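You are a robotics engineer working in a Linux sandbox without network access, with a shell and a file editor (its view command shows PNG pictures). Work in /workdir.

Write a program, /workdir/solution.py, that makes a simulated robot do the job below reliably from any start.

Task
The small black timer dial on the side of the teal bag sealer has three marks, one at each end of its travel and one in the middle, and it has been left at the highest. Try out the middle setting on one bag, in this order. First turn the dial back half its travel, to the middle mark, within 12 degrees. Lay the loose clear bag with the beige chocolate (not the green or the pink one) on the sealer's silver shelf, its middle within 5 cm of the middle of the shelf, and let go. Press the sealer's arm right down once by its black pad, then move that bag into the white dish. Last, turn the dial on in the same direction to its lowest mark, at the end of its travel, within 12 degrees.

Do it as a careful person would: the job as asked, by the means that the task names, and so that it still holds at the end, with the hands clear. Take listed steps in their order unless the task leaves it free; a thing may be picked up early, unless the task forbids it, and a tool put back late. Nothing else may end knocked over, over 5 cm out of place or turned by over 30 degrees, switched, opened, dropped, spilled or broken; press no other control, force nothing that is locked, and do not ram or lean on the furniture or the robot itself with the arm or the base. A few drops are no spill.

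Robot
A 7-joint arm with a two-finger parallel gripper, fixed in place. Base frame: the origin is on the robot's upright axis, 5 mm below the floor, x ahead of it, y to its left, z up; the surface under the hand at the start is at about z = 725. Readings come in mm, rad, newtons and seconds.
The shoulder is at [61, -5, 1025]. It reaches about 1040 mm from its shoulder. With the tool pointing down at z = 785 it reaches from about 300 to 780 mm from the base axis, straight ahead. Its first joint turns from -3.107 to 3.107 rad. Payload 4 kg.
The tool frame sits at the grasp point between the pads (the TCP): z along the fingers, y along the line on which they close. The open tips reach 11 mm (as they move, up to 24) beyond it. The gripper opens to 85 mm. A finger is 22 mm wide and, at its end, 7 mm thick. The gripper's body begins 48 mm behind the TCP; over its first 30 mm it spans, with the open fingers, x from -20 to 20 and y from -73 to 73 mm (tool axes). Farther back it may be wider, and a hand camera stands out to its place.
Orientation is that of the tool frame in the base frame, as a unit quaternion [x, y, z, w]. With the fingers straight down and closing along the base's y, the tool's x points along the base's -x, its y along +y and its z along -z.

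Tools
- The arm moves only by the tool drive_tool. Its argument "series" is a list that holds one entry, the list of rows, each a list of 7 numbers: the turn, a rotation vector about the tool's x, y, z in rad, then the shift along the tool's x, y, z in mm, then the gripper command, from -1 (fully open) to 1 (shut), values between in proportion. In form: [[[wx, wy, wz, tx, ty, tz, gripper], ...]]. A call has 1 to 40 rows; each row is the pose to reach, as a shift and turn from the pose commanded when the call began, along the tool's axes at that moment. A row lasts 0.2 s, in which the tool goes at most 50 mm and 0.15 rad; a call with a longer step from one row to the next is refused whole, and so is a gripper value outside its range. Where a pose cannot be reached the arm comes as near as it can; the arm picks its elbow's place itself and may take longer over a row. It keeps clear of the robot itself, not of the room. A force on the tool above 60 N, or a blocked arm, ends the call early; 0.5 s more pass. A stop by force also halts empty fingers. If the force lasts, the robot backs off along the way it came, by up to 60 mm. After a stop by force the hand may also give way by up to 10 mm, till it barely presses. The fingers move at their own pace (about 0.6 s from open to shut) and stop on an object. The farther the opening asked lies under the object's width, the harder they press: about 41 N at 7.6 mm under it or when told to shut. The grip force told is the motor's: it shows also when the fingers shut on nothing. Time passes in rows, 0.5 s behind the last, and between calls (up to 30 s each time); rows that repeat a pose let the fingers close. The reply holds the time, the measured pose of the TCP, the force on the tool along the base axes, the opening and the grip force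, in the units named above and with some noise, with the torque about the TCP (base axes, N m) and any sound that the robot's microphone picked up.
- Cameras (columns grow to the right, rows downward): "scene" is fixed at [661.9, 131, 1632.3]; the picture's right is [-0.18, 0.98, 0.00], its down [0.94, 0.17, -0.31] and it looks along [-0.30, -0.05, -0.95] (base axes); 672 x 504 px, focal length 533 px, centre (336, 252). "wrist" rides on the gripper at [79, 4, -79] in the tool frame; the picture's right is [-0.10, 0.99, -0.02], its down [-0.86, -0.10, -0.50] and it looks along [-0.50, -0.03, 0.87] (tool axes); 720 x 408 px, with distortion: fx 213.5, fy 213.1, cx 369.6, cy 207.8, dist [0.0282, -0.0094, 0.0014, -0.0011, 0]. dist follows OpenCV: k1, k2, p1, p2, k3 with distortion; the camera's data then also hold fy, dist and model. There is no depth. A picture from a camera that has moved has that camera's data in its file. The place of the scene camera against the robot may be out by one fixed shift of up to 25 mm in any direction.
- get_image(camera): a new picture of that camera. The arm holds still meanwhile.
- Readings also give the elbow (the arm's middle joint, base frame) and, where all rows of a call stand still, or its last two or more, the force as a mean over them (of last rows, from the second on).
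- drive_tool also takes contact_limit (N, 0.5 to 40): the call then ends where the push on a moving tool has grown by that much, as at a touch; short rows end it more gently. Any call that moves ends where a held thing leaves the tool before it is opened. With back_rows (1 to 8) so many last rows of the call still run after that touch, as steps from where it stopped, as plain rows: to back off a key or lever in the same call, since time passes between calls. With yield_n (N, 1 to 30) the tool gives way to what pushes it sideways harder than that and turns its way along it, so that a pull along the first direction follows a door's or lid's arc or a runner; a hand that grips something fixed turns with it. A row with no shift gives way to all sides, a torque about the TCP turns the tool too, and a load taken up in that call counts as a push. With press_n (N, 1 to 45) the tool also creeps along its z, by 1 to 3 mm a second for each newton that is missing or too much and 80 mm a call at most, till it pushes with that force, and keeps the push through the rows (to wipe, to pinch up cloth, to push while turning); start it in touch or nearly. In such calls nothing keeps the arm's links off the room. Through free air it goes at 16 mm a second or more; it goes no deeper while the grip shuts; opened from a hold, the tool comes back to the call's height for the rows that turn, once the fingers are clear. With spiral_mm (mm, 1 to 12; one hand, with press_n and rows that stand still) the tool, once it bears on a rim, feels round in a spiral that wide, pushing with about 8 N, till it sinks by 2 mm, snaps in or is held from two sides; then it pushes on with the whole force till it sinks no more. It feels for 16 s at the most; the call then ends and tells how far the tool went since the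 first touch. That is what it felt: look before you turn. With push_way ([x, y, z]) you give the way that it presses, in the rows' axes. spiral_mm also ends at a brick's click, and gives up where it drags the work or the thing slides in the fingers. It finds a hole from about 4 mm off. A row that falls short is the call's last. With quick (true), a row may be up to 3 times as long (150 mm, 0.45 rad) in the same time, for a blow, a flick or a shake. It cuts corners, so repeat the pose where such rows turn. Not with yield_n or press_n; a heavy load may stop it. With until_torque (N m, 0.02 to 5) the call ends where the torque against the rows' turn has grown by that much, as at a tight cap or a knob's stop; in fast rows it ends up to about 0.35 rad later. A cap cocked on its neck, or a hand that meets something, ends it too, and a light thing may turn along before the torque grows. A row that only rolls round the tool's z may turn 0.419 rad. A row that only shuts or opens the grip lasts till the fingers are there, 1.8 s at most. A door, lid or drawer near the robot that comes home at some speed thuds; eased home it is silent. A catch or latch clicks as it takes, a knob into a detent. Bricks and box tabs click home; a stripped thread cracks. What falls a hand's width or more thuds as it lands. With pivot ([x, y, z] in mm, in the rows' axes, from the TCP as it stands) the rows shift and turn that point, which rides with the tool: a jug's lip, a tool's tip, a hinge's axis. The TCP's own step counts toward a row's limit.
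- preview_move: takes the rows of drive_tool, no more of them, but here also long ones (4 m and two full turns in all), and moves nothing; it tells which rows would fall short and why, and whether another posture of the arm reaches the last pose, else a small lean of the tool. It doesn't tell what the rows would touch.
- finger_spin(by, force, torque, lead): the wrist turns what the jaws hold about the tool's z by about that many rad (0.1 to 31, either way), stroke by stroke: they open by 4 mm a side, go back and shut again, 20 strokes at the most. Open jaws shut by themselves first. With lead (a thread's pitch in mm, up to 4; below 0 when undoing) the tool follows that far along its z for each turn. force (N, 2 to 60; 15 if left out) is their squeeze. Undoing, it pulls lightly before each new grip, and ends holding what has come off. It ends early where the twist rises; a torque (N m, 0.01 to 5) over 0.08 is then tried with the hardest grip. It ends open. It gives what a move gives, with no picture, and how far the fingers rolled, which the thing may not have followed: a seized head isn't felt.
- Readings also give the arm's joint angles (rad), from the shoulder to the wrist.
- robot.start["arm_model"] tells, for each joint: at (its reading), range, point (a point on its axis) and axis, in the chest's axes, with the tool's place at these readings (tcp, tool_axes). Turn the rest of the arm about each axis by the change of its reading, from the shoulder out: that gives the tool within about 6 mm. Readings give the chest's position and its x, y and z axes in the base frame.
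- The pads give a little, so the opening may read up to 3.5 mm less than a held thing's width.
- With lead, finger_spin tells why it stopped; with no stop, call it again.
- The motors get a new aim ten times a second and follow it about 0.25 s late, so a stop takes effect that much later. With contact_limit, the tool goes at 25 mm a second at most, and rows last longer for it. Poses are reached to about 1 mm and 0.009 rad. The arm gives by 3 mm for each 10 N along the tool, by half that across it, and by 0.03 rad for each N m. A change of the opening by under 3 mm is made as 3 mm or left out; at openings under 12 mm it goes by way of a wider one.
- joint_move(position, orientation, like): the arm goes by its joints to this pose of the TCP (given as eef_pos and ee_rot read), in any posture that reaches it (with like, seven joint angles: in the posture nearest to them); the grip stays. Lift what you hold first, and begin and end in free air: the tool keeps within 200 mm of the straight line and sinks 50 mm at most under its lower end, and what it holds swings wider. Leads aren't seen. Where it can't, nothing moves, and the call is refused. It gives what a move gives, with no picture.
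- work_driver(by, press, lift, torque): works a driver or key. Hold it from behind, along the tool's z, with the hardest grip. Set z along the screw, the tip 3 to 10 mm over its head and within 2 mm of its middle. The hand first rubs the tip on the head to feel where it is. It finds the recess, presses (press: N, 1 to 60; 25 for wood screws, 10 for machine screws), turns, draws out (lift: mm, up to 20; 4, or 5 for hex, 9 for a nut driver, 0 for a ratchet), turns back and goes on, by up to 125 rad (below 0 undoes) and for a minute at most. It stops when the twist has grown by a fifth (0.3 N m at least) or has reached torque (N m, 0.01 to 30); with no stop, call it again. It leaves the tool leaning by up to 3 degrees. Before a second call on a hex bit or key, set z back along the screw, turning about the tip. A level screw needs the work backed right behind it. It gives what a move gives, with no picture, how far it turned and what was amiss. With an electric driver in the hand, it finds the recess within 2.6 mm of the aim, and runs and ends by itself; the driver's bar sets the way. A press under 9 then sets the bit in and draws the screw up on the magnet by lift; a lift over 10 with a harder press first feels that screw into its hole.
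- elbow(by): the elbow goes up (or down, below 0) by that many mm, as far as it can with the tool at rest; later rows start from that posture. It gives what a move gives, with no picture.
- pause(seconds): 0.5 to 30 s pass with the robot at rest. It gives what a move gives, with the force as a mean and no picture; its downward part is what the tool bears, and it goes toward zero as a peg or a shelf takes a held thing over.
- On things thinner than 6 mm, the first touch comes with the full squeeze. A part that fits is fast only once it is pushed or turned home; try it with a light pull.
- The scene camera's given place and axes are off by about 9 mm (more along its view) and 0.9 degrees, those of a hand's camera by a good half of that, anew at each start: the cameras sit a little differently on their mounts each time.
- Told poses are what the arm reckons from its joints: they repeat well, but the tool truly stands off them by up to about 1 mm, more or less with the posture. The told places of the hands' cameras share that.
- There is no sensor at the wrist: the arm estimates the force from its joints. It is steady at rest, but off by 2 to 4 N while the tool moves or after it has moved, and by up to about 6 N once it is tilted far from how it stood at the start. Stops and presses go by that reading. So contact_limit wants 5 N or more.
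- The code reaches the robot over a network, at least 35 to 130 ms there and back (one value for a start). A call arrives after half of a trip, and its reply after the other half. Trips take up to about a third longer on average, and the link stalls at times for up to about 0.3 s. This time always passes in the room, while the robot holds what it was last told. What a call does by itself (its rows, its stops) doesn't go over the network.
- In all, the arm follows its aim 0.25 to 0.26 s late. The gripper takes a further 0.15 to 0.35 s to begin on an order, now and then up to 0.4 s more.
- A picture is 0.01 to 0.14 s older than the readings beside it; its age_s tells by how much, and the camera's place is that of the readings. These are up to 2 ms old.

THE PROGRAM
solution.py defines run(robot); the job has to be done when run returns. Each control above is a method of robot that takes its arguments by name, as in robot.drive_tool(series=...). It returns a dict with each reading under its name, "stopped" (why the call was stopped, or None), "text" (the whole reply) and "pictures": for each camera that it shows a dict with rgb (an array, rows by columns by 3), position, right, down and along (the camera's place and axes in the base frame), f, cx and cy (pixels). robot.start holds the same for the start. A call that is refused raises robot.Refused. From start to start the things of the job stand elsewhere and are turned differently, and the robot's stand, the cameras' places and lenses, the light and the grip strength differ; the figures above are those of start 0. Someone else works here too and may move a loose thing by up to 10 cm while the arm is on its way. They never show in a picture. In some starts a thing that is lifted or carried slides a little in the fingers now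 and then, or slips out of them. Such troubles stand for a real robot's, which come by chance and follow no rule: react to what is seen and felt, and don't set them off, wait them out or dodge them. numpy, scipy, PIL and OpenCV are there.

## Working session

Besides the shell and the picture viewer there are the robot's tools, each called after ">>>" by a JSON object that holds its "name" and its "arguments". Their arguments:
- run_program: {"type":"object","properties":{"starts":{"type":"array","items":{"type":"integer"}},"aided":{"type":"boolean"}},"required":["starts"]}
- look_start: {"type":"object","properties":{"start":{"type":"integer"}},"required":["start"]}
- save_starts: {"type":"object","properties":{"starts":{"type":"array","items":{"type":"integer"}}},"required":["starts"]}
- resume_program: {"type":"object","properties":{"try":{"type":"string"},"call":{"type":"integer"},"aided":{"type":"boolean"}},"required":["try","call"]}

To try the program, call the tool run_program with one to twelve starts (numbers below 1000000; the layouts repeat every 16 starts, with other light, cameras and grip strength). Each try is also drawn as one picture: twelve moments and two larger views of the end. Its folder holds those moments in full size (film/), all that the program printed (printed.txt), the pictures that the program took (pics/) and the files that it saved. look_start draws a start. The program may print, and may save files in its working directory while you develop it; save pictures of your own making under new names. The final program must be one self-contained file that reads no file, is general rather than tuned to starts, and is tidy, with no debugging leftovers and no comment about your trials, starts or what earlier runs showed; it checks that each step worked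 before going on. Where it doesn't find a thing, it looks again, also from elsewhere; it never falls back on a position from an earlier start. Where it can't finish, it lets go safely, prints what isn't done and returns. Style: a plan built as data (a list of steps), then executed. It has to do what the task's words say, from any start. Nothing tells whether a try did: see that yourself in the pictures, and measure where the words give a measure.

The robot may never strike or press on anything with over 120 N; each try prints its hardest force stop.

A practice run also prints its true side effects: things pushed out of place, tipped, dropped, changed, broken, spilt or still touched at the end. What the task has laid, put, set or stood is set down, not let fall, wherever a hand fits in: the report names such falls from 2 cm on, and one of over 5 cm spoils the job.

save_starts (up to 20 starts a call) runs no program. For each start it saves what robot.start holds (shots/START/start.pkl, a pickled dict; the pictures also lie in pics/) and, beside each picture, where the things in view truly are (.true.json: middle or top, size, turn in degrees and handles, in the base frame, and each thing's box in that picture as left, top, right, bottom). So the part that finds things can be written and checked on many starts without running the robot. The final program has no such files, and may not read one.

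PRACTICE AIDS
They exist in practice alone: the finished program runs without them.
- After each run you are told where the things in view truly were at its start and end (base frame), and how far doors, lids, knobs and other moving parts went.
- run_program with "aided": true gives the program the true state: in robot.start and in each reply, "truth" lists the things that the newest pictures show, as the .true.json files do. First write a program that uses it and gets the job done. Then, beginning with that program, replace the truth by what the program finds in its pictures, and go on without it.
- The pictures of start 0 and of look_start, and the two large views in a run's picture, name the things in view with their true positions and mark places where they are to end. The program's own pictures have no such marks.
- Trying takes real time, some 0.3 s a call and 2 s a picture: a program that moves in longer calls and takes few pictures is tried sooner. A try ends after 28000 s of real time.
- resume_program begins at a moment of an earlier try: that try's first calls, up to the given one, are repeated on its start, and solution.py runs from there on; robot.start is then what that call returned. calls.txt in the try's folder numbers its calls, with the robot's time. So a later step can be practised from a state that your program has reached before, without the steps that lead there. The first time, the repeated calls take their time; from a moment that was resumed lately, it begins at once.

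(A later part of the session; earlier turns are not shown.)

>>> {"name": "run_program", "arguments": {"starts": [8,13,6], "aided": true}}

```text
start 8: the program ran to its end; ended at 400 s after 235 calls; force stops 0; side effects: none; picture: runs/016_start8/film.png
truly, at the start (base frame, mm): sealer timer dial middle [630.0, 323.0, 753.0], turned to 50.0 degrees (shut -50.0, open 50.0); filled almond bag middle [441.0, 368.0, 730.0], turned -66.0 degrees; sealer shelf top [636.0, 228.0, 781.0], turned -84.0 degrees; sealer arm middle [681.0, 232.0, 855.0], turned to -20.0 degrees (shut -20.0, open 0.0); white dish top [403.0, 201.0, 730.0], turned 68.0 degrees; print key middle [530.0, 487.0, 768.0], slid to -0.0 (shut 0.0, open 3.0); clear key middle [563.0, 477.0, 768.0], slid to -0.0 (shut 0.0, open 3.0); pouch key middle [560.0, 512.0, 768.0], slid to -0.0 (shut 0.0, open 3.0); white serving dish middle [403.0, 201.0, 737.0], turned 68.0 degrees; cake key middle [595.0, 481.0, 768.0], slid to -0.0 (shut 0.0, open 3.0); stick key middle [591.0, 515.0, 768.0], slid to -0.0 (shut 0.0, open 3.0); tin key middle [556.0, 547.0, 768.0], slid to -0.0 (shut 0.0, open 3.0); filled matcha bag middle [323.0, 521.0, 730.0], turned -80.0 degrees; bar key middle [588.0, 550.0, 768.0], slid to -0.0 (shut 0.0, open 3.0); till middle [609.0, 557.0, 770.0], turned -84.0 degrees; bag sealer middle [638.0, 218.0, 772.0], turned -84.0 degrees
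truly, at the end (base frame, mm): sealer timer dial middle [630.0, 323.0, 753.0], turned to 50.0 degrees (shut -50.0, open 50.0); filled almond bag middle [410.0, 211.0, 734.0], turned -112.0 degrees; sealer shelf top [636.0, 228.0, 781.0], turned -84.0 degrees; sealer arm middle [681.0, 232.0, 855.0], turned to -20.0 degrees (shut -20.0, open 0.0); white dish top [411.0, 214.0, 730.0], turned 68.0 degrees; white serving dish middle [411.0, 214.0, 737.0], turned 68.0 degrees; cash box key middle [381.0, -42.0, 812.0], turned to 0.0 degrees (shut 90.0, open 0.0); cash box lid middle [445.0, -41.0, 812.0], turned to -0.0 degrees (shut 0.0, open 110.0); cash box middle [447.0, -41.0, 761.0], turned -92.0 degrees; bag sealer middle [638.0, 218.0, 772.0], turned -84.0 degrees; print key middle [530.0, 487.0, 768.0], slid to -0.0 (shut 0.0, open 3.0); clear key middle [563.0, 477.0, 768.0], slid to -0.0 (shut 0.0, open 3.0); filled matcha bag middle [323.0, 521.0, 730.0], turned -80.0 degrees; cake key middle [595.0, 481.0, 768.0], slid to -0.0 (shut 0.0, open 3.0); pouch key middle [560.0, 512.0, 768.0], slid to -0.0 (shut 0.0, open 3.0); stick key middle [591.0, 515.0, 768.0], slid to -0.0 (shut 0.0, open 3.0)
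truly, parts that move: sealer timer dial turns from -50 (shut) to 50 (open) degrees: 50 at the start, 50 to 50 on the way, 50 at the end; sealer arm turns from -20 (shut) to 0 (open) degrees: -20 at the start, -20 to -20 on the way, -20 at the end; print key slides from 0 (shut) to 3 (open) mm: -0 at the start, -0 to -0 on the way, -0 at the end; clear key slides from 0 (shut) to 3 (open) mm: -0 at the start, -0 to -0 on the way, -0 at the end; pouch key slides from 0 (shut) to 3 (open) mm: -0 at the start, -0 to -0 on the way, -0 at the end; cake key slides from 0 (shut) to 3 (open) mm: -0 at the start, -0 to -0 on the way, -0 at the end; stick key slides from 0 (shut) to 3 (open) mm: -0 at the start, -0 to -0 on the way, -0 at the end; tin key slides from 0 (shut) to 3 (open) mm: -0 at the start, -0 to -0 on the way, -0 at the end
pushed 0
 slid 25.0 0.0
While trying to : there was no room for the fingers
pushed 1
 slid 24.0 0.0
While trying to : there was no room for the fingers
pushed 2
 slid 26.0 0.0
While trying to : there was no room for the fingers
t 400.4 Fmax 7

start 13: the program ran to its end; ended at 371 s after 235 calls; force stops 0; side effects: none; picture: runs/016_start13/film.png
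truly, at the start (base frame, mm): sealer timer dial middle [683.0, 234.0, 745.0], turned to 50.0 degrees (shut -50.0, open 50.0); filled almond bag middle [368.0, 344.0, 722.0], turned 128.0 degrees; sealer shelf top [670.0, 140.0, 773.0], turned -95.0 degrees; sealer arm middle [716.0, 135.0, 846.0], turned to -20.0 degrees (shut -20.0, open 0.0); white dish top [391.0, 151.0, 722.0], turned -94.0 degrees; cash box lid middle [482.0, -75.0, 804.0], turned to -0.0 degrees (shut 0.0, open 110.0); cash box key middle [418.0, -78.0, 804.0], turned to 0.0 degrees (shut 90.0, open 0.0); white serving dish middle [391.0, 151.0, 729.0], turned -94.0 degrees; bag sealer middle [670.0, 130.0, 764.0], turned -95.0 degrees; cash box middle [484.0, -75.0, 753.0], turned -90.0 degrees; print key middle [614.0, 414.0, 760.0], slid to -0.0 (shut 0.0, open 3.0); clear key middle [645.0, 398.0, 760.0], slid to -0.0 (shut 0.0, open 3.0)
truly, at the end (base frame, mm): sealer timer dial middle [683.0, 234.0, 745.0], turned to 50.0 degrees (shut -50.0, open 50.0); filled almond bag middle [392.0, 143.0, 726.0], turned -94.0 degrees; sealer shelf top [670.0, 140.0, 773.0], turned -95.0 degrees; sealer arm middle [716.0, 135.0, 846.0], turned to -20.0 degrees (shut -20.0, open 0.0); white dish top [392.0, 148.0, 722.0], turned -94.0 degrees; white serving dish middle [392.0, 148.0, 729.0], turned -94.0 degrees; cash box key middle [418.0, -78.0, 804.0], turned to 0.0 degrees (shut 90.0, open 0.0); cash box lid middle [482.0, -75.0, 804.0], turned to -0.0 degrees (shut 0.0, open 110.0); cash box middle [484.0, -75.0, 753.0], turned -90.0 degrees; bag sealer middle [670.0, 130.0, 764.0], turned -95.0 degrees; print key middle [614.0, 414.0, 760.0], slid to -0.0 (shut 0.0, open 3.0); filled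 matcha bag middle [432.0, 484.0, 722.0], turned -118.0 degrees; pen middle [685.0, -94.0, 723.0], turned -53.0 degrees
truly, parts that move: sealer timer dial turns from -50 (shut) to 50 (open) degrees: 50 at the start, 50 to 50 on the way, 50 at the end; sealer arm turns from -20 (shut) to 0 (open) degrees: -20 at the start, -20 to -20 on the way, -20 at the end; cash box lid turns from 0 (shut) to 110 (open) degrees: -0 at the start, -0 to -0 on the way, -0 at the end; cash box key turns from 90 (shut) to 0 (open) degrees: 0 at the start, 0 to 0 on the way, 0 at the end; print key slides from 0 (shut) to 3 (open) mm: -0 at the start, -0 to -0 on the way, -0 at the end; clear key slides from 0 (shut) to 3 (open) mm: -0 at the start, -0 to -0 on the way, -0 at the end; pouch key slides from 0 (shut) to 3 (open) mm: -0 at the start, -0 to -0 on the way, -0 at the end; tin key slides from 0 (shut) to 3 (open) mm: -0 at the start, -0 to -0 on the way, -0 at the end
pushed 0
 slid 23.0 0.0
While trying to : there was no room for the fingers
pushed 1
 slid 24.0 0.0
While trying to : there was no room for the fingers
pushed 2
 slid 25.0 0.0
While trying to : there was no room for the fingers
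t 370.8 Fmax 8

start 6: the program ran to its end; ended at 419 s after 286 calls; force stops 0; side effects: none; picture: runs/016_start6/film.png
truly, at the start (base frame, mm): sealer timer dial middle [642.0, 162.0, 756.0], turned to 50.0 degrees (shut -50.0, open 50.0); filled almond bag middle [359.0, 299.0, 733.0], turned -114.0 degrees; sealer shelf top [630.0, 68.0, 784.0], turned -95.0 degrees; sealer arm middle [676.0, 63.0, 857.0], turned to -20.0 degrees (shut -20.0, open 0.0); white dish top [407.0, 149.0, 733.0], turned -90.0 degrees
truly, at the end (base frame, mm): sealer timer dial middle [642.0, 162.0, 756.0], turned to 50.0 degrees (shut -50.0, open 50.0); filled almond bag middle [409.0, 148.0, 737.0], turned -91.0 degrees; sealer shelf top [630.0, 68.0, 784.0], turned -95.0 degrees; sealer arm middle [676.0, 63.0, 857.0], turned to -20.0 degrees (shut -20.0, open 0.0); white dish top [408.0, 153.0, 733.0], turned -91.0 degrees; white serving dish middle [408.0, 153.0, 740.0], turned -91.0 degrees; cash box lid middle [377.0, -135.0, 815.0], turned to -0.0 degrees (shut 0.0, open 110.0); print key middle [572.0, 341.0, 771.0], slid to -0.0 (shut 0.0, open 3.0); cash box key middle [313.0, -134.0, 815.0], turned to 0.0 degrees (shut 90.0, open 0.0); filled matcha bag middle [391.0, 397.0, 733.0], turned -131.0 degrees; clear key middle [603.0, 326.0, 771.0], slid to -0.0 (shut 0.0, open 3.0); cash box middle [379.0, -135.0, 764.0], turned -94.0 degrees; cake key middle [635.0, 323.0, 771.0], slid to -0.0 (shut 0.0, open 3.0); pouch key middle [606.0, 360.0, 771.0], slid to -0.0 (shut 0.0, open 3.0); bag sealer middle [630.0, 57.0, 775.0], turned -95.0 degrees; stick key middle [638.0, 358.0, 771.0], slid to -0.0 (shut 0.0, open 3.0)
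truly, parts that move: sealer timer dial turns from -50 (shut) to 50 (open) degrees: 50 at the start, 50 to 50 on the way, 50 at the end; sealer arm turns from -20 (shut) to 0 (open) degrees: -20 at the start, -20 to -20 on the way, -20 at the end; cash box lid turns from 0 (shut) to 110 (open) degrees: -0 at the start, -0 to -0 on the way, -0 at the end; cash box key turns from 90 (shut) to 0 (open) degrees: 0 at the start, 0 to 0 on the way, 0 at the end; print key slides from 0 (shut) to 3 (open) mm: -0 at the start, -0 to -0 on the way, -0 at the end; clear key slides from 0 (shut) to 3 (open) mm: -0 at the start, -0 to -0 on the way, -0 at the end; cake key slides from 0 (shut) to 3 (open) mm: -0 at the start, -0 to -0 on the way, -0 at the end; pouch key slides from 0 (shut) to 3 (open) mm: -0 at the start, -0 to -0 on the way, -0 at the end
While trying to : the bag does not show where it was looked for
pushed 0
 slid 26.0 0.0
While trying to : there was no room for the fingers
! stopped in row 8: the held thing left th
pushed 1
While trying to : stopped in row 4: the held thing left the tool; the commanded pose is now the measured one
 slid 25.0 0.0
While trying to : there was no room for the fingers
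pushed 2
 slid 26.0 0.0
While trying to : there was no room for the fingers
t 418.9 Fmax 9
```

```bash
cd /workdir && cat dev/mk.sh && bash dev/mk.sh; wc -l src/* dev/sol_final.py; cat dev/sol_final.py | sed -n 1,420p
```

```text
#!/bin/bash
# dev build keeps #DEV lines; final build drops them
cd /workdir
cat src/*.py > dev/sol_dev.py; printf 'DEBUG={}\ndef note(*a): pass\n' >> dev/sol_dev.py
cat dev/sol_dev.py dev/hooks.py > dev/sol_hooked.py
cat src/*.py | grep -v '#DEV' > dev/sol_final.py
   157 src/10_head.py
   113 src/20_view.py
   195 src/30_sealer.py
   200 src/40_dish.py
   124 src/50_arm.py
   414 src/60_job.py
  1194 dev/sol_final.py
  2397 total
"""Try out the bag sealer's middle timer setting on the bag with the beige chocolate.

Lengths are in mm and angles in degrees unless stated. Everything is found with the wrist camera.
The sealer's frame stands on the table under its hinge: x points away from the dial's side,
y along the sealer toward the pad, z up. The bag's frame sits under the middle of the
chocolate, with x toward the bag's open end.
"""
from dataclasses import dataclass, replace
from operator import itemgetter
from typing import Callable

import cv2
import numpy as np
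from scipy.ndimage import gaussian_filter1d
from scipy.optimize import differential_evolution, least_squares
from scipy.spatial.transform import Rotation

# Robot and room
DOWN = np.diag([-1.0, 1.0, -1.0])
OPEN = 85.0
FINGER_HALF_WIDTH = 11.0
SHOULDER_X = 60.0
ROUGH_TABLE_Z = 725.0

# Sealer, in its own frame
SHELF_Z = 55.0
SHELF_MIDDLE = np.array([-86.0, 140.0, SHELF_Z])
SHELF_HALF = np.array([50.0, 40.0])
DIAL_ROOT = np.array([-36.0, 235.0, 27.0])
DIAL_FACE = np.array([-49.5, 235.0, 27.0])
DIAL_RADIUS = 11.4
HINGE = np.array([0.0, 0.0, 76.0])
PAD_FROM_HINGE = np.array([0.0, 245.0, 24.0])
ARM_TRAVEL = 20.0
MIDDLE_MARK, LOWEST_MARK = 0.0, -50.0

# Bag and dish
CHOCOLATE_HALF = np.array([35.5, 15.5])
CHOCOLATE_TOP = 7.0
LABEL_MIDDLE, LABEL_HALF = np.array([-13.0, 0.0, 0.0]), np.array([18.0, 12.0])
BAG_MIDDLE = np.array([19.5, 0.0, 0.0])
BAG_HALF = np.array([64.0, 24.0])
DISH_HALF = np.array([99.0, 69.0])
DISH_FLOOR_HALF = np.array([86.0, 56.0])
DISH_RIM, DISH_FLOOR, DISH_CORNER = 21.0, 4.0, 20.0


class Failed(Exception):
    """A step did not go as planned."""


class NotSeen(Failed):
    """A thing does not show where it was looked for."""

    def __init__(self, thing):
        super().__init__(f"{thing} does not show where it was looked for")


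# ---------------------------------------------------------------- geometry

def turn(axis, degrees):
    return Rotation.from_euler(axis, degrees, degrees=True).as_matrix()


def wrap(angle, period=360.0):
    return (angle + period / 2) % period - period / 2


def unit(vectors):
    return vectors / np.maximum(np.linalg.norm(vectors, axis=-1, keepdims=True), 1e-9)


def ramp(values, zero, one):
    return np.clip((values - zero) / (one - zero), 0.0, 1.0)


def lattice(xs, ys, zs):
    """All points with these coordinates, as an array of points with one axis for each range."""
    return np.squeeze(np.stack(np.meshgrid(xs, ys, zs, indexing="ij"), -1)).astype(float)


def twist_between(axes, other):
    """The rotation vector (rad) that turns one set of axes into the other, along the first."""
    return Rotation.from_matrix(axes.T @ other).as_rotvec()


def tip_reach(opening):
    """How far the finger tips stand beyond the TCP; they swing on links as they close."""
    return 11.0 + 0.935 * (np.sqrt(57.15 ** 2 - (opening / 2 - 5.0) ** 2) - 43.0)


@dataclass(frozen=True)
class Pose:
    """The tool's place and axes in the base frame."""
    tcp: np.ndarray
    axes: np.ndarray

    @property
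    def yaw(self):
        """The heading toward which the hand's camera looks."""
        return np.degrees(np.arctan2(-self.axes[0, 1], self.axes[1, 1]))

    @property
    def bearing(self):
        return np.degrees(np.arctan2(self.tcp[1], self.tcp[0] - SHOULDER_X))

    def raised(self, by):
        return Pose(self.tcp + [0, 0, by], self.axes)

    def drawn_back(self, by):
        return Pose(self.tcp - by * self.axes[:, 2], self.axes)


@dataclass(frozen=True)
class Frame:
    """The place and heading of a thing, and its tilt if it doesn't lie level."""
    x: float
    y: float
    z: float
    yaw: float = 0.0
    pitch: float = 0.0
    roll: float = 0.0

    @property
    def origin(self):
        return np.array([self.x, self.y, self.z])

    @property
    def axes(self):
        return turn("ZYX", [self.yaw, self.pitch, self.roll])

    @property
    def level(self):
        return self.pitch == self.roll == 0

    def to_base(self, points):
        return np.asarray(points, float) @ self.axes.T + self.origin

    def to_local(self, points):
        return (np.asarray(points, float) - self.origin) @ self.axes

    def moved(self, shift, by=0.0):
        return Frame(*self.to_base(shift), self.yaw + by, self.pitch, self.roll)

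    def pose(self, point, lean=0.0):
        """The tool at a point of this frame, fingers down and leaning toward the frame's x."""
        return Pose(self.to_base(point), self.axes @ turn("y", -lean) @ DOWN)

    def facing(self, yaw):
        """This frame or its half turn, whichever is nearer to a heading."""
        return replace(self, yaw=yaw + wrap(self.yaw - yaw, 180.0))

    def is_near(self, other, mm, degrees):
        return (np.linalg.norm(self.origin - other.origin) < mm
                and abs(wrap(self.yaw - other.yaw)) < degrees)


# ---------------------------------------------------------------- pictures

@dataclass
class Calibration:
    """What is learnt about the wrist camera: its mount's error (mm, rad) and its colour cast."""
    mount: np.ndarray
    white: np.ndarray


@dataclass
class View:
    """A wrist picture and the state of the hand that took it."""
    picture: dict
    tool: Pose
    opening: float
    calibration: Calibration

    @property
    def rgb(self):
        """The picture without its colour cast; what is burnt out stays white."""
        raw = np.float32(self.picture["rgb"])
        burnt = ramp(raw.min(axis=2, keepdims=True), 235, 250)
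        return np.float32(raw * (burnt + (1 - burnt) / self.calibration.white))

    def camera(self):
        told = np.column_stack([self.picture[axis] for axis in ("right", "down", "along")])
        shift, twist = np.split(self.calibration.mount, 2)
        return self.picture["position"] + told @ shift, told @ cv2.Rodrigues(twist)[0]

    def project(self, points):
        """Pixels of base points; those outside the lens's field land far off the picture."""
        origin, axes = self.camera()
        local = (points - origin) @ axes
        depth = np.maximum(local[..., 2], 1.0)
        x, y = local[..., 0] / depth, local[..., 1] / depth
        k1, k2, p1, p2, k3 = self.picture["dist"]
        r2 = x * x + y * y
        gain = 1 + r2 * (k1 + r2 * (k2 + r2 * k3))
        column = self.picture["f"] * (x * gain + 2 * p1 * x * y + p2 * (r2 + 2 * x * x))
        row = self.picture["fy"] * (y * gain + 2 * p2 * x * y + p1 * (r2 + 2 * y * y))
        pixels = np.stack([column + self.picture["cx"], row + self.picture["cy"]], -1) - 0.5
        return np.where((r2 < 3.6)[..., None], pixels, -1000.0)

    def sees(self, points):
        """Which base points lie in the picture and are not hidden by the gripper."""
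        pixels = self.project(points)
        height, width = self.picture["rgb"].shape[:2]
        clear = np.all((pixels > 2) & (pixels < [width - 3, height - 3]), axis=-1)
        eye = (self.camera()[0] - self.tool.tcp) @ self.tool.axes
        rays = (points - self.tool.tcp) @ self.tool.axes - eye
        for across in (19.0, 11.0, 4.0, -4.0, -11.0, -19.0):
            share = (across - eye[0]) / np.minimum(rays[..., 0], -1e-6)
            out = np.abs(eye[1] + share * rays[..., 1]) - self.opening / 2
            back = tip_reach(self.opening) - (eye[2] + share * rays[..., 2])
            finger = (abs(across) < 12) & (back > 0) & (out > -1) & (out < 12 + back / 8)
            links = ((back > 34) & (out < back - 2)
                     & (out > -2 - np.maximum(back - 42, 0) * self.opening / OPEN))
            clear &= ~((share < 1) & (out < 50) & (finger | links | (back > 62)))
        return clear

    def sample(self, image, points):
        return pixel_values(image, self.project(points))


def pixel_values(image, pixels):
    rows = pixels.reshape(-1, pixels.shape[-2], 2).astype(np.float32)
    values = cv2.remap(image, rows, None, cv2.INTER_LINEAR, borderMode=cv2.BORDER_REPLICATE)
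    return values.reshape(pixels.shape[:-1] + image.shape[2:])


@dataclass
class Edges:
    """Points on a thing's edges. Walking along an edge, the lighter side is seen on the left.
    A rounded edge is given by its axis, with its radius toward that side."""
    points: np.ndarray
    tangents: np.ndarray
    radii: np.ndarray

    @classmethod
    def along(cls, segments):
        samples = []
        for start, end, count, radius in segments:
            start, end = np.array(start, float), np.array(end, float)
            for share in (np.arange(count) + 0.5) / count:
                samples.append((start + share * (end - start), unit(end - start), radius))
        return cls(*map(np.array, zip(*samples)))

    def seen_from(self, view, origin, axes):
        """Outline points, tangents and normals (toward the lighter side) in the base frame."""
        points, tangents = self.points @ axes.T + origin, self.tangents @ axes.T
        normals = unit(np.cross(tangents, points - view.camera()[0]))
        return points + self.radii[:, None] * normals, tangents, normals


def trace_edges(view, image, points, tangents, reach):
    """Look across each expected edge for the step in `image`: its pixel, direction and weight."""
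    pixels = view.project(points)
    along = unit(view.project(points + tangents) - pixels)
    across = along[:, ::-1] * [1, -1]
    offsets = np.arange(-reach - 2, reach + 2.1, 0.125)
    lines = pixels[:, None] + offsets[:, None] * across[:, None]
    profile = np.mean([pixel_values(image, lines + k * along[:, None]) for k in (-1, 0, 1)], 0)
    slope = gaussian_filter1d(profile, 5, axis=1, order=1, mode="nearest") * 8
    best = np.argmax(slope * np.exp(-0.5 * (offsets / (reach + 2)) ** 2), axis=1)
    weight = ramp(slope[np.arange(len(best)), best], 1.5, 6.0) * (np.abs(offsets[best]) < reach)
    return pixels + offsets[best, None] * across, across, weight


def edge_misfit(view, points, trace):
    found, across, weight = trace
    return weight * np.sum((view.project(points) - found) * across, axis=1)


# ---------------------------------------------------------------- the fingers and the sealer

def finger_edges():
    """The outline of the open fingers' ends, in the tool frame."""
    one = [((-11, 43, -18), (-11, 43, 7), 8, 0),
           ((-8, 42.85, 11), (6, 42.85, 11), 5, 0),
           ((11, 43, 7.9), (11, 48, 7.9), 4, 0),
           ((11, 49.25, 7), (11, 49.25, 2), 3, 0),
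           ((11, 53.2, -3), (11, 53.2, -16), 5, 0)]
    mirror = np.array([1, -1, 1])
    return Edges.along(one + [(mirror * b, mirror * a, n, r) for a, b, n, r in one])


def dial_arc(centre, start, end, count):
    angles = np.radians(np.linspace(start, end, count + 1))
    rim = centre + DIAL_RADIUS * np.column_stack([0 * angles, np.cos(angles), np.sin(angles)])
    return [(a, b, 1, 0) for a, b in zip(rim, rim[1:])]


def sealer_edges():
    """The edges of the sealer's body, heating strip, shelf and dial, as they show in coolness."""
    body = [((-30, 265, 12), (-30, -5, 12), 18, -7),
            ((36, 60, 48.8), (36, 265, 48.8), 14, -7),
            ((-30, 272, 45), (-30, 272, 14), 5, -7),
            ((32, 273, 48), (-28, 273, 48), 6, -7),
            ((-30, -12, 14), (-30, -12, 45), 4, -7)]
    strip = [((-7, 40, 54.3), (-7, 250, 54.3), 14, 0),
             ((8, 250, 57.4), (8, 40, 57.4), 14, 0)]
    shelf = [((-36, 177, 55), (-36, 103, 55), 8, 0),
             ((-65, 180, 55), (-39, 180, 55), 5, 0),
             ((-39, 100, 55), (-65, 100, 55), 5, 0),
             ((-136, 177, 55), (-136, 103, 55), 10, 0),
             ((-100, 180, 55), (-134, 180, 55), 5, 0),
             ((-134, 100, 55), (-100, 100, 55), 5, 0)]
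    dial = (dial_arc(DIAL_ROOT, 10, 170, 10) + dial_arc(DIAL_FACE, 170, 225, 5)
            + dial_arc(DIAL_FACE, 315, 370, 5))
    return Edges.along(body + strip + shelf + dial)


FINGER_EDGES = finger_edges()
SEALER_EDGES = sealer_edges()


def coolness(view):
    """High on teal, zero on black and silver, low on the warm table top."""
    return view.rgb @ np.float32([-1, 0.5, 0.5])


def finger_outline(view):
    return FINGER_EDGES.seen_from(view, view.tool.tcp, view.tool.axes)


def sealer_outline(view, sealer):
    return SEALER_EDGES.seen_from(view, sealer.origin, sealer.axes)


def behind_shelf(view, sealer, points):
    eye, local = sealer.to_local(view.camera()[0]), sealer.to_local(points)
    share = (SHELF_Z - local[:, 2]) / (eye[2] - local[:, 2])
    crossing = (local + share[:, None] * (eye - local) - SHELF_MIDDLE)[:, :2]
    return (local[:, 2] < SHELF_Z - 1) & np.all(np.abs(crossing) < SHELF_HALF + 4, axis=1)


def trace_fingers(views):
    """Shift the camera so that the fingers show where they are. Returns a function that gives
    their misfit. They are what stays dark in every one of these open-handed views."""
    view = views[0]
    light = np.max([v.rgb.max(axis=2) for v in views], axis=0)
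    soft = cv2.GaussianBlur(light, (0, 0), 1.5)
    points, tangents, normals = finger_outline(view)
    steps = np.arange(-16.5, 17, 1.5)
    shifts = lattice(steps, steps, steps).reshape(-1, 3)
    tried = points - (shifts @ view.camera()[1].T)[:, None]
    contrast = view.sample(soft, tried + normals) - view.sample(soft, tried - normals)
    mount = view.calibration.mount
    mount[:3] += shifts[np.argmax(contrast.sum(axis=1))]
    trace = trace_edges(view, light, points, tangents, 3.0)

    def misfit(shift=None):
        if shift is not None:
            mount[:3] = shift
        return edge_misfit(view, points, trace)

    mount[:3] = least_squares(misfit, mount[:3].copy(), loss="soft_l1").x
    return misfit


def spot_sealer(views, table_z):
    """A rough frame for the sealer, from the largest patch of teal."""
    masks = []
    for view in views:
        red, green, blue = cv2.split(cv2.GaussianBlur(view.rgb, (0, 0), 1.0) + 4)
        masks.append(ramp(red / green, 0.85, 0.7) * ramp(blue / green, 0.75, 0.9)
                     * ramp(green, 25, 40))

    def teal_share(points):
        seen = [view.sees(points) for view in views]
        teal = [s * view.sample(mask, points) for s, view, mask in zip(seen, views, masks)]
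        return np.sum(teal, axis=0) / np.maximum(np.sum(seen, axis=0), 1)

    plane = lattice(np.arange(200, 1000, 4), np.arange(-500, 800, 4), table_z + SHELF_Z)
    patches = cv2.morphologyEx(np.uint8(teal_share(plane) > 0.5), cv2.MORPH_CLOSE, np.ones((7, 7)))
    _, labels, stats, _ = cv2.connectedComponentsWithStats(patches)
    areas = stats[1:, cv2.CC_STAT_AREA]
    if areas.max(initial=0) < 400:
        raise NotSeen("the sealer")
    patch = plane[labels == 1 + np.argmax(areas)]
    x, y, _ = patch.mean(axis=0)
    across = np.linalg.eigh(np.cov(patch[:, :2].T))[1][:, 0]
    across *= np.sign(across @ [x, y])
    heading = np.degrees(np.arctan2(across[1], across[0]))

    steps = np.arange(-64, 65, 8)
    shifts = lattice(steps, steps, [-8, 0, 8]).reshape(-1, 3)
    best, best_score = None, -np.inf
    for yaw in heading + np.arange(-20, 21, 4):
        sealer = Frame(x, y, table_z, yaw).moved([0, -130, 0])
        score = np.zeros(len(shifts))
        for view, mask in zip(views, masks):
            points, _, normals = sealer_outline(view, sealer)
            tried, out = points[::2] + shifts[:, None], 6 * normals[::2]
            score += np.sum(view.sample(mask, tried + out) - view.sample(mask, tried - out), axis=1)
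        if score.max() > best_score:
            best, best_score = Frame(*(sealer.origin + shifts[np.argmax(score)]), yaw), score.max()
    return replace(best, z=table_z)


def fit_sealer(views, sealer, finger_misfit=None):
    """Fit the sealer's edges to the views. With the fingers' misfit, the table's height and the
    camera's mount are fitted as well."""
    calibration = views[0].calibration
    images = [coolness(view) for view in views]
    values = np.array([sealer.x, sealer.y, sealer.yaw, sealer.z, *calibration.mount])
    scale = np.array([1, 1, 0.3, 1, 1, 1, 1, 0.003, 0.003, 0.003])
    free = len(values) if finger_misfit else 3

    def adopt(scaled):
        values[:free] = scaled * scale[:free]
        calibration.mount[:] = values[4:]
        return Frame(values[0], values[1], values[3], values[2])

    def sealer_misfit(frame, traces):
        return np.concatenate([edge_misfit(view, sealer_outline(view, frame)[0], trace)
                               for view, trace in zip(views, traces)])

    def misfit(scaled, traces):
        errors = sealer_misfit(adopt(scaled), traces)
        if finger_misfit:
            return np.concatenate([errors, *[finger_misfit()] * 3, 0.3 * scaled[7:]])
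        return errors
```

```bash
cd /workdir && sed -n 420,800p dev/sol_final.py
```

```text
        return errors

    for reach in (8.0, 4.0, 2.5, 2.0):
        traces, visible = [], 0
        for view, image in zip(views, images):
            points, tangents, normals = sealer_outline(view, sealer)
            found, across, weight = trace_edges(view, image, points, tangents, reach)
            seen = (view.sees(points + 2 * normals) & view.sees(points - 2 * normals)
                    & ~behind_shelf(view, sealer, points))
            traces.append((found, across, weight * seen))
            visible += seen.sum()
        sealer = adopt(least_squares(misfit, (values / scale)[:free], args=(traces,),
                                     loss="cauchy", f_scale=reach / 4, max_nfev=15).x)
    weights = np.concatenate([trace[2] for trace in traces])
    fitting = np.sum((weights > 0.3) & (np.abs(sealer_misfit(sealer, traces)) < weights))
    if fitting < max((0.3 if len(views) == 1 else 0.5) * visible, 20):
        raise NotSeen("the sealer")
    return sealer


def read_dial(view, sealer):
    """The angle of the dial's white pointer, clockwise from upright."""
    steps = np.arange(-15, 15.1, 0.25)
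    face = lattice(0, steps, steps)
    light = view.sample(view.rgb.min(axis=2), sealer.to_base(DIAL_FACE + face))
    y, z = face[12:-12, 12:-12, 1], face[12:-12, 12:-12, 2]
    angles = np.arange(-70.0, 70.1, 1.0)
    scores = []
    for angle in np.radians(angles):
        outward = z * np.cos(angle) - y * np.sin(angle)
        aside = (y * np.cos(angle) + z * np.sin(angle)) / 1.3
        ridge = (1 - aside ** 2) * np.exp(-aside ** 2 / 2) * ramp(np.abs(outward - 6.5), 5.5, 4)
        ridge = (ridge / ridge[ridge > 0].sum()).astype(np.float32)
        scores.append(cv2.matchTemplate(light, ridge, cv2.TM_CCORR))
    scores = np.array(scores)
    off_centre = np.linalg.norm(face[48:-48, 48:-48], axis=2)
    best = (scores * (1 - 0.02 * off_centre ** 2)).max(axis=(1, 2))
    if best.max() < 15:
        raise NotSeen("the dial's pointer")
    return angles[np.argmax(best)]


# ---------------------------------------------------------------- the dish and the bag

def outside_box(points, half, corner=0.0):
    """Signed level distance of points from a rectangle with rounded corners."""
    beyond = np.abs(points[..., :2]) - half + corner
    return (np.linalg.norm(np.maximum(beyond, 0), axis=-1)
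            + np.minimum(beyond.max(axis=-1), 0) - corner)


def band(distance, inner, outer, trust=1.0):
    """Weights that take the mean over the cells between two signed distances."""
    mask = trust * ramp(distance, inner - 1, inner + 1) * ramp(distance, outer + 1, outer - 1)
    return mask / mask.sum()


def plan_view(views, centre, radius, step):
    """A level square seen from above: its points, its colours and where it is seen at all.
    The lower median over the views drops the lamps' glints, which move with the camera."""
    steps = np.arange(-radius, radius + step / 2, step)
    plane = centre + lattice(steps, steps, 0)
    seen = np.array([view.sees(plane) for view in views])[..., None]
    colours = np.sort(np.where(seen, [view.sample(view.rgb, plane) for view in views], 999), axis=0)
    middle = np.maximum(seen.sum(axis=0, keepdims=True) - 1, 0) // 2
    return plane, np.take_along_axis(colours, middle, axis=0)[0], seen.any(axis=(0, 3))


@dataclass(frozen=True)
class Pattern:
    """How a thing looks from above: colour classes, and their weights around the thing."""
    name: str
    classify: Callable
    weigh: Callable
    height: float
    size: float

    def search(self, views, centre, radius, step, yaws):
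        """The best frame on the surface at `centre`, and its score, which is 1 at the most."""
        border = int(np.ceil(self.size / step))
        plane, rgb, seen = plan_view(views, centre + [0, 0, self.height], radius + border * step, step)
        layers = [np.float32(layer * seen) for layer in self.classify(rgb)]
        steps = step * np.arange(-border, border + 1)
        cells = lattice(steps, steps, 0)
        scores = np.array([sum(cv2.matchTemplate(layer, np.float32(weights), cv2.TM_CCORR)
                               for layer, weights in zip(layers, self.weigh(cells @ turn("z", yaw))))
                           for yaw in yaws])
        heading, row, column = np.unravel_index(np.argmax(scores), scores.shape)
        x, y, _ = plane[row + border, column + border]
        return Frame(x, y, centre[2], wrap(yaws[heading])), scores.max()

    def match(self, views, around, radius, swing):
        """Search coarsely within a radius and a swing of a frame, then finely."""
        yaws = around.yaw + np.arange(-swing, swing, 6.0)
        rough, _ = self.search(views, around.origin, radius, 3.0, yaws)
        yaws = rough.yaw + np.arange(-7.0, 7.1)
        return self.search(views, rough.origin, 6.0, 1.5 if self.size > 100 else 1.0, yaws)

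    def find(self, views, around, radius, swing):
        """The thing's frame. A single view, with its glints and hidden parts, may score less."""
        frame, score = self.match(views, around, radius, swing)
        if score < (0.3 if len(views) == 1 else 0.6):
            raise NotSeen(self.name)
        return frame


def dish_classes(rgb):
    low, high = rgb.min(axis=-1), rgb.max(axis=-1) + 1
    return [2 * ramp(low / high, 0.6, 0.75) * ramp(high, 70, 110) - 1]


def dish_weights(points):
    out = outside_box(points, DISH_HALF, DISH_CORNER)
    return [(band(out, -99, 0) + band(out, -12, 0)) / 4 - band(out, 0, 12) / 2]


def tints(rgb):
    """How much redder than green, and how much greener than blue, as logarithms."""
    red, green, blue = np.moveaxis(np.log(rgb + 4), -1, 0)
    return red - green, green - blue


def chocolate_classes(rgb):
    red, yellow = tints(rgb)
    bleached = ramp(rgb[..., 1], 205, 240)
    beige = (ramp(red + 0.05 * bleached, 0.02, 0.06) * ramp(red, 0.3, 0.22)
             * ramp(yellow + 0.02 * bleached, 0.04, 0.08) * ramp(yellow, 0.34, 0.25)
             * ramp(rgb[..., 1], 45, 75))
    return [2 * beige - 1]


def off_label(points):
    """Little trust where a bag that lies on its face shows its label."""
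    return np.where(outside_box(points - LABEL_MIDDLE, LABEL_HALF) < 0, 0.2, 1.0)


def chocolate_weights(points):
    out, trust = outside_box(points, CHOCOLATE_HALF), off_label(points)
    inside = band(out, -99, 0, trust) + band(out, -4, 0, trust)
    return [(inside - band(out, 0, 5) - band(out, 0, 12)) / 4]


def bag_classes(rgb):
    """Beige, pale (as the film makes the table look), lightness and green. Glints count as zero."""
    red, yellow = tints(rgb)
    pale = (ramp(red + yellow, 0.62, 0.45) * ramp(red, -0.05, -0.01) * ramp(yellow, -0.05, -0.01)
            * ramp(rgb[..., 1], 55, 85))
    glint = ramp(np.hypot(red, yellow), 0.1, 0.05) * ramp(rgb[..., 1], 110, 150)
    lightness = np.log(np.clip(rgb[..., 2], 90, 215) / 140)
    green = ramp(red, -0.02, -0.06) * ramp(yellow, 0.04, 0.08) * ramp(yellow, 0.5, 0.4)
    beige, = chocolate_classes(rgb)
    return [np.maximum(beige, glint - 1), (2 * pale - 1) * (1 - glint), lightness, green]


def bag_weights(points):
    chocolate = outside_box(points, CHOCOLATE_HALF)
    film = outside_box(points - BAG_MIDDLE, BAG_HALF)
    return [0.25 * band(chocolate, -99, 0, off_label(points)),
            0.2 * band(film, -99, 0) + 0.15 * band(film, -6, 0) - 0.35 * band(film, 0, 9),
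            0.4 * (band(chocolate, -4, 0) - band(chocolate, 0, 4)),
            -2.0 * band(film, -99, -4)]


DISH = Pattern("the dish", dish_classes, dish_weights, DISH_RIM, 126.0)
CHOCOLATE = Pattern("the chocolate", chocolate_classes, chocolate_weights, CHOCOLATE_TOP, 52.0)
BAG = Pattern("the bag", bag_classes, bag_weights, CHOCOLATE_TOP - 1, 98.0)


def either_way_round(bag):
    return bag, bag.moved(2 * BAG_MIDDLE, 180.0)


def right_way_round(views, bag):
    """The bag's frame or its end-for-end twin: the one with a shadow line round the chocolate."""
    plane, rgb, seen = plan_view(views, bag.to_base(BAG_MIDDLE + [0, 0, BAG.height]), 70.0, 1.0)
    lightness = np.log(rgb[..., 2] + 4)

    def outline(frame):
        out = outside_box(frame.to_local(plane), CHOCOLATE_HALF)
        shade = np.maximum(np.median(lightness[out < 0]) - lightness, -0.03) * seen
        return np.sum(shade * (band(out, 0, 4) - band(out, -4, 0)))

    return max(either_way_round(bag), key=outline)


def chocolate_ring(out):
    """Points on the chocolate's top, at a distance outside its outline."""
    x, y = CHOCOLATE_HALF + out
    return np.vstack([*lattice(np.linspace(-x, x, 9), [-y, y], CHOCOLATE_TOP),
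                      *lattice([-x, x], np.linspace(-y, y, 7)[1:-1], CHOCOLATE_TOP)])


def chocolate_likeness(view, bag):
    """How like the chocolate each pixel is, going by the beige that shows near the bag's place."""
    rgb = view.rgb
    looks = np.dstack([*tints(rgb), np.log(rgb[..., 1] + 4)])
    near = bag.to_base(lattice(np.arange(-30, 31, 2), np.arange(-12, 13, 2), CHOCOLATE_TOP))
    beige, = chocolate_classes(view.sample(rgb, near))
    own = np.median(view.sample(looks, near)[beige >= np.percentile(beige, 70)], axis=0)
    return 1 / (1 + np.sum(((looks - own) / 0.08) ** 2, axis=2))


def fit_lean(views, bag):
    """The bag's frame from close views, with its height and tilt left free, and its score."""
    rings = [chocolate_ring(out) for out in (-8.0, -4.0, -1.5, 1.5, 4.0)]
    weights = np.concatenate([share * off_label(ring) / off_label(ring).sum()
                              for share, ring in zip((0.3, 0.3, 0.4, -0.6, -0.4), rings)])
    images = [chocolate_likeness(view, bag) for view in views]

    def mismatch(frames):
        places, angles = np.hsplit(frames.T, 2)
        points = np.einsum("nij,kj->nki", turn("ZYX", angles), np.vstack(rings)) + places[:, None]
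        likeness = [view.sample(image, points) for view, image in zip(views, images)]
        return -np.mean(likeness, axis=0) @ weights

    guess, span = np.array([*bag.origin, bag.yaw, 0, 0]), np.array([25, 25, 35, 25, 45, 35])
    best = differential_evolution(mismatch, list(zip(guess - span, guess + span)), x0=guess, seed=0,
                                  popsize=30, maxiter=150, tol=0.002, polish=False,
                                  vectorized=True, updating="deferred")
    return Frame(*best.x), -best.fun


def barer_side(views, bag):
    """On which side of the bag, 1 or -1 along its y, more of the warm table top shows."""
    plane, rgb, _ = plan_view(views, bag.origin, 120.0, 2.0)
    local = bag.to_local(plane)
    beside = band(outside_box(local - BAG_MIDDLE, BAG_HALF), 4, 36) * np.sign(local[..., 1])
    return np.copysign(1.0, np.sum(beside * sum(tints(rgb))))


def colour_cast(views, dish):
    """The colour in which the camera shows the white dish, where it isn't overexposed."""
    inside = dish.to_base(lattice(np.arange(-84, 85, 3), np.arange(-54, 55, 3), DISH_RIM))
    rgb = np.concatenate([view.sample(np.float32(view.picture["rgb"]), inside)[view.sees(inside)]
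                          for view in views])
    high = rgb.max(axis=1)
    rgb = rgb[high <= max(240, np.percentile(high, 10))] + 1
    return np.median(rgb / rgb.mean(axis=1, keepdims=True), axis=0)


# ---------------------------------------------------------------- the arm

class Arm:
    """Moves the tool through poses in the base frame. A stop that isn't expected raises Failed."""

    def __init__(self, robot):
        self.robot = robot
        self.model = robot.start["arm_model"]
        self.readings = robot.start
        self.aim = self.pose
        self.opening = OPEN
        self.calibration = Calibration(np.zeros(6), np.ones(3))

    @property
    def pose(self):
        return Pose(np.array(self.readings["eef_pos"], float),
                    Rotation.from_quat(self.readings["ee_rot"]).as_matrix())

    @property
    def width(self):
        return self.readings["gripper_width"]

    @property
    def gripping(self):
        return self.width > self.opening + 2 and self.readings["finger_force"] > 5

    def look_from(self, pose):
        self.travel(pose)
        return self.look()

    def look(self):
        picture = self.robot.get_image(camera="wrist")["pictures"]["wrist"]
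        return View(picture, self.pose, self.width, self.calibration)

    def wait(self, seconds):
        self.readings = self.robot.pause(seconds=seconds)

    def drive(self, poses, **limits):
        """Pass through poses, one for each row. Returns why the tool stopped early, or None."""
        for first in range(0, len(poses), 20):
            part = poses[first:first + 20]
            rows = [[*twist_between(self.aim.axes, pose.axes),
                     *(pose.tcp - self.aim.tcp) @ self.aim.axes,
                     1 - 2 * self.opening / OPEN] for pose in part]
            self.readings = self.robot.drive_tool(series=[np.array(rows).tolist()], **limits)
            if self.readings["stopped"]:
                self.aim = self.pose
                return self.readings["stopped"]
            self.aim = part[-1]
        return None

    def follow(self, poses, **limits):
        stop = self.drive(poses, **limits)
        if stop:
            raise Failed(stop)

    def line_to(self, pose, step):
        shift, twist = pose.tcp - self.aim.tcp, twist_between(self.aim.axes, pose.axes)
        count = int(max(np.linalg.norm(shift) / step, np.linalg.norm(twist) / 0.13)) + 1
        return [Pose(self.aim.tcp + share * shift,
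                     self.aim.axes @ Rotation.from_rotvec(share * twist).as_matrix())
                for share in np.arange(1, count + 1) / count]

    def go(self, pose, step=40.0, **limits):
        """Go straight to a pose in free air."""
        self.follow(self.line_to(pose, step), **limits)
        if np.linalg.norm(self.pose.tcp - pose.tcp) > 8:
            raise Failed("the arm fell short of its pose")

    def grip(self, opening):
        self.opening = opening
        self.drive([self.aim])

    def feel_to(self, pose, step, beyond=0.0):
        """Feel the way to a pose and, if nothing is touched, some way beyond. Tells whether the
        tool got there. An early touch is tried a second time, as the force readings are noisy."""
        for _ in range(2):
            self.drive(self.line_to(pose.drawn_back(-beyond), step), contact_limit=6)
            if (pose.tcp - self.pose.tcp) @ pose.axes[:, 2] < 4:
                return True
        return False

    def pose_at(self, joints):
        tcp, axes = np.array(self.model["tcp"]), np.array(self.model["tool_axes"]).T
        links = zip(joints - np.array(self.model["at"]), self.model["axis"], self.model["point"])
        for change, axis, point in reversed(list(links)):
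            swing = Rotation.from_rotvec(change * np.array(axis)).as_matrix()
            tcp, axes = point + swing @ (tcp - point), swing @ axes
        return Pose(tcp + self.readings["chest position"], axes)

    def posture_for(self, pose):
        """Joint angles that reach a pose with the elbow as upright as the wrist's range allows."""
        def misfit(joints):
            reached = self.pose_at(joints)
            return [*(reached.tcp - pose.tcp) / 300, *twist_between(pose.axes, reached.axes),
                    0.02 * joints[2]]

        low, high = np.transpose(self.model["range"]) + [[0.08], [-0.08]]
        roll = wrap(pose.yaw - pose.bearing + 174) + 6
        guess = [np.radians(pose.bearing), 0.6, 0, 1.6, 0, 1.0, np.radians(roll)]
        return least_squares(misfit, np.clip(guess, low, high), bounds=(low, high)).x

    def move_joints(self, pose, joints):
        """Go to a pose in about this posture or, if there is no way to that, in any other."""
        goal = {"position": pose.tcp.tolist(),
                "orientation": Rotation.from_matrix(pose.axes).as_quat().tolist()}
        try:
            self.readings = self.robot.joint_move(**goal, like=joints.tolist())
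        except self.robot.Refused:
            self.readings = self.robot.joint_move(**goal)
        self.aim = self.pose
        if self.readings["stopped"]:
            raise Failed(self.readings["stopped"])

    def travel(self, pose):
        """Go to a pose by the joints. A shoulder that leans backward is first set upright."""
        base, shoulder, *_, roll = self.readings["joint angles"]
        if shoulder < -0.1:
            upright = np.array([base, 0, base - np.radians(self.pose.bearing), 1.45, 0, 1.69, roll])
            self.move_joints(self.pose_at(upright), upright)
        self.move_joints(pose, self.posture_for(pose))

# ---------------------------------------------------------------- the job

OVERVIEWS = [((400, 150, 335), -5), ((350, 340, 315), 20), ((480, 300, 295), -25)]
SWEEPS = [0, 15, -15, 35, -35]
CLOSE_VIEWS = [(0, 80, 160), (-90, 0, 160), (0, -80, 160)]
SEARCH_CENTRE, SEARCH_RADIUS = np.array([430.0, 260.0, 0.0]), 330.0
BAG_ON_SHELF = np.array([-75.0, 140.0, SHELF_Z])
BEFORE_SHELF = np.array([-190.0, 140.0, 105.0])
BAG_OPENING, BAG_GRIP = 60.0, 34.0
BAG_HOLD_HEIGHT = 22.0
GRIP_PLACES = (0.0, -24.0, 18.0)
DIAL_OPENING, DIAL_GRIP = 32.0, 15.0
DIAL_ROLLS = (-3.0, -30.0)
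CLEAR_HEIGHT = 260.0
GENTLY = {"contact_limit": 10}


class Job:
    """What is known of the things on the table, and the steps that work with them."""
```

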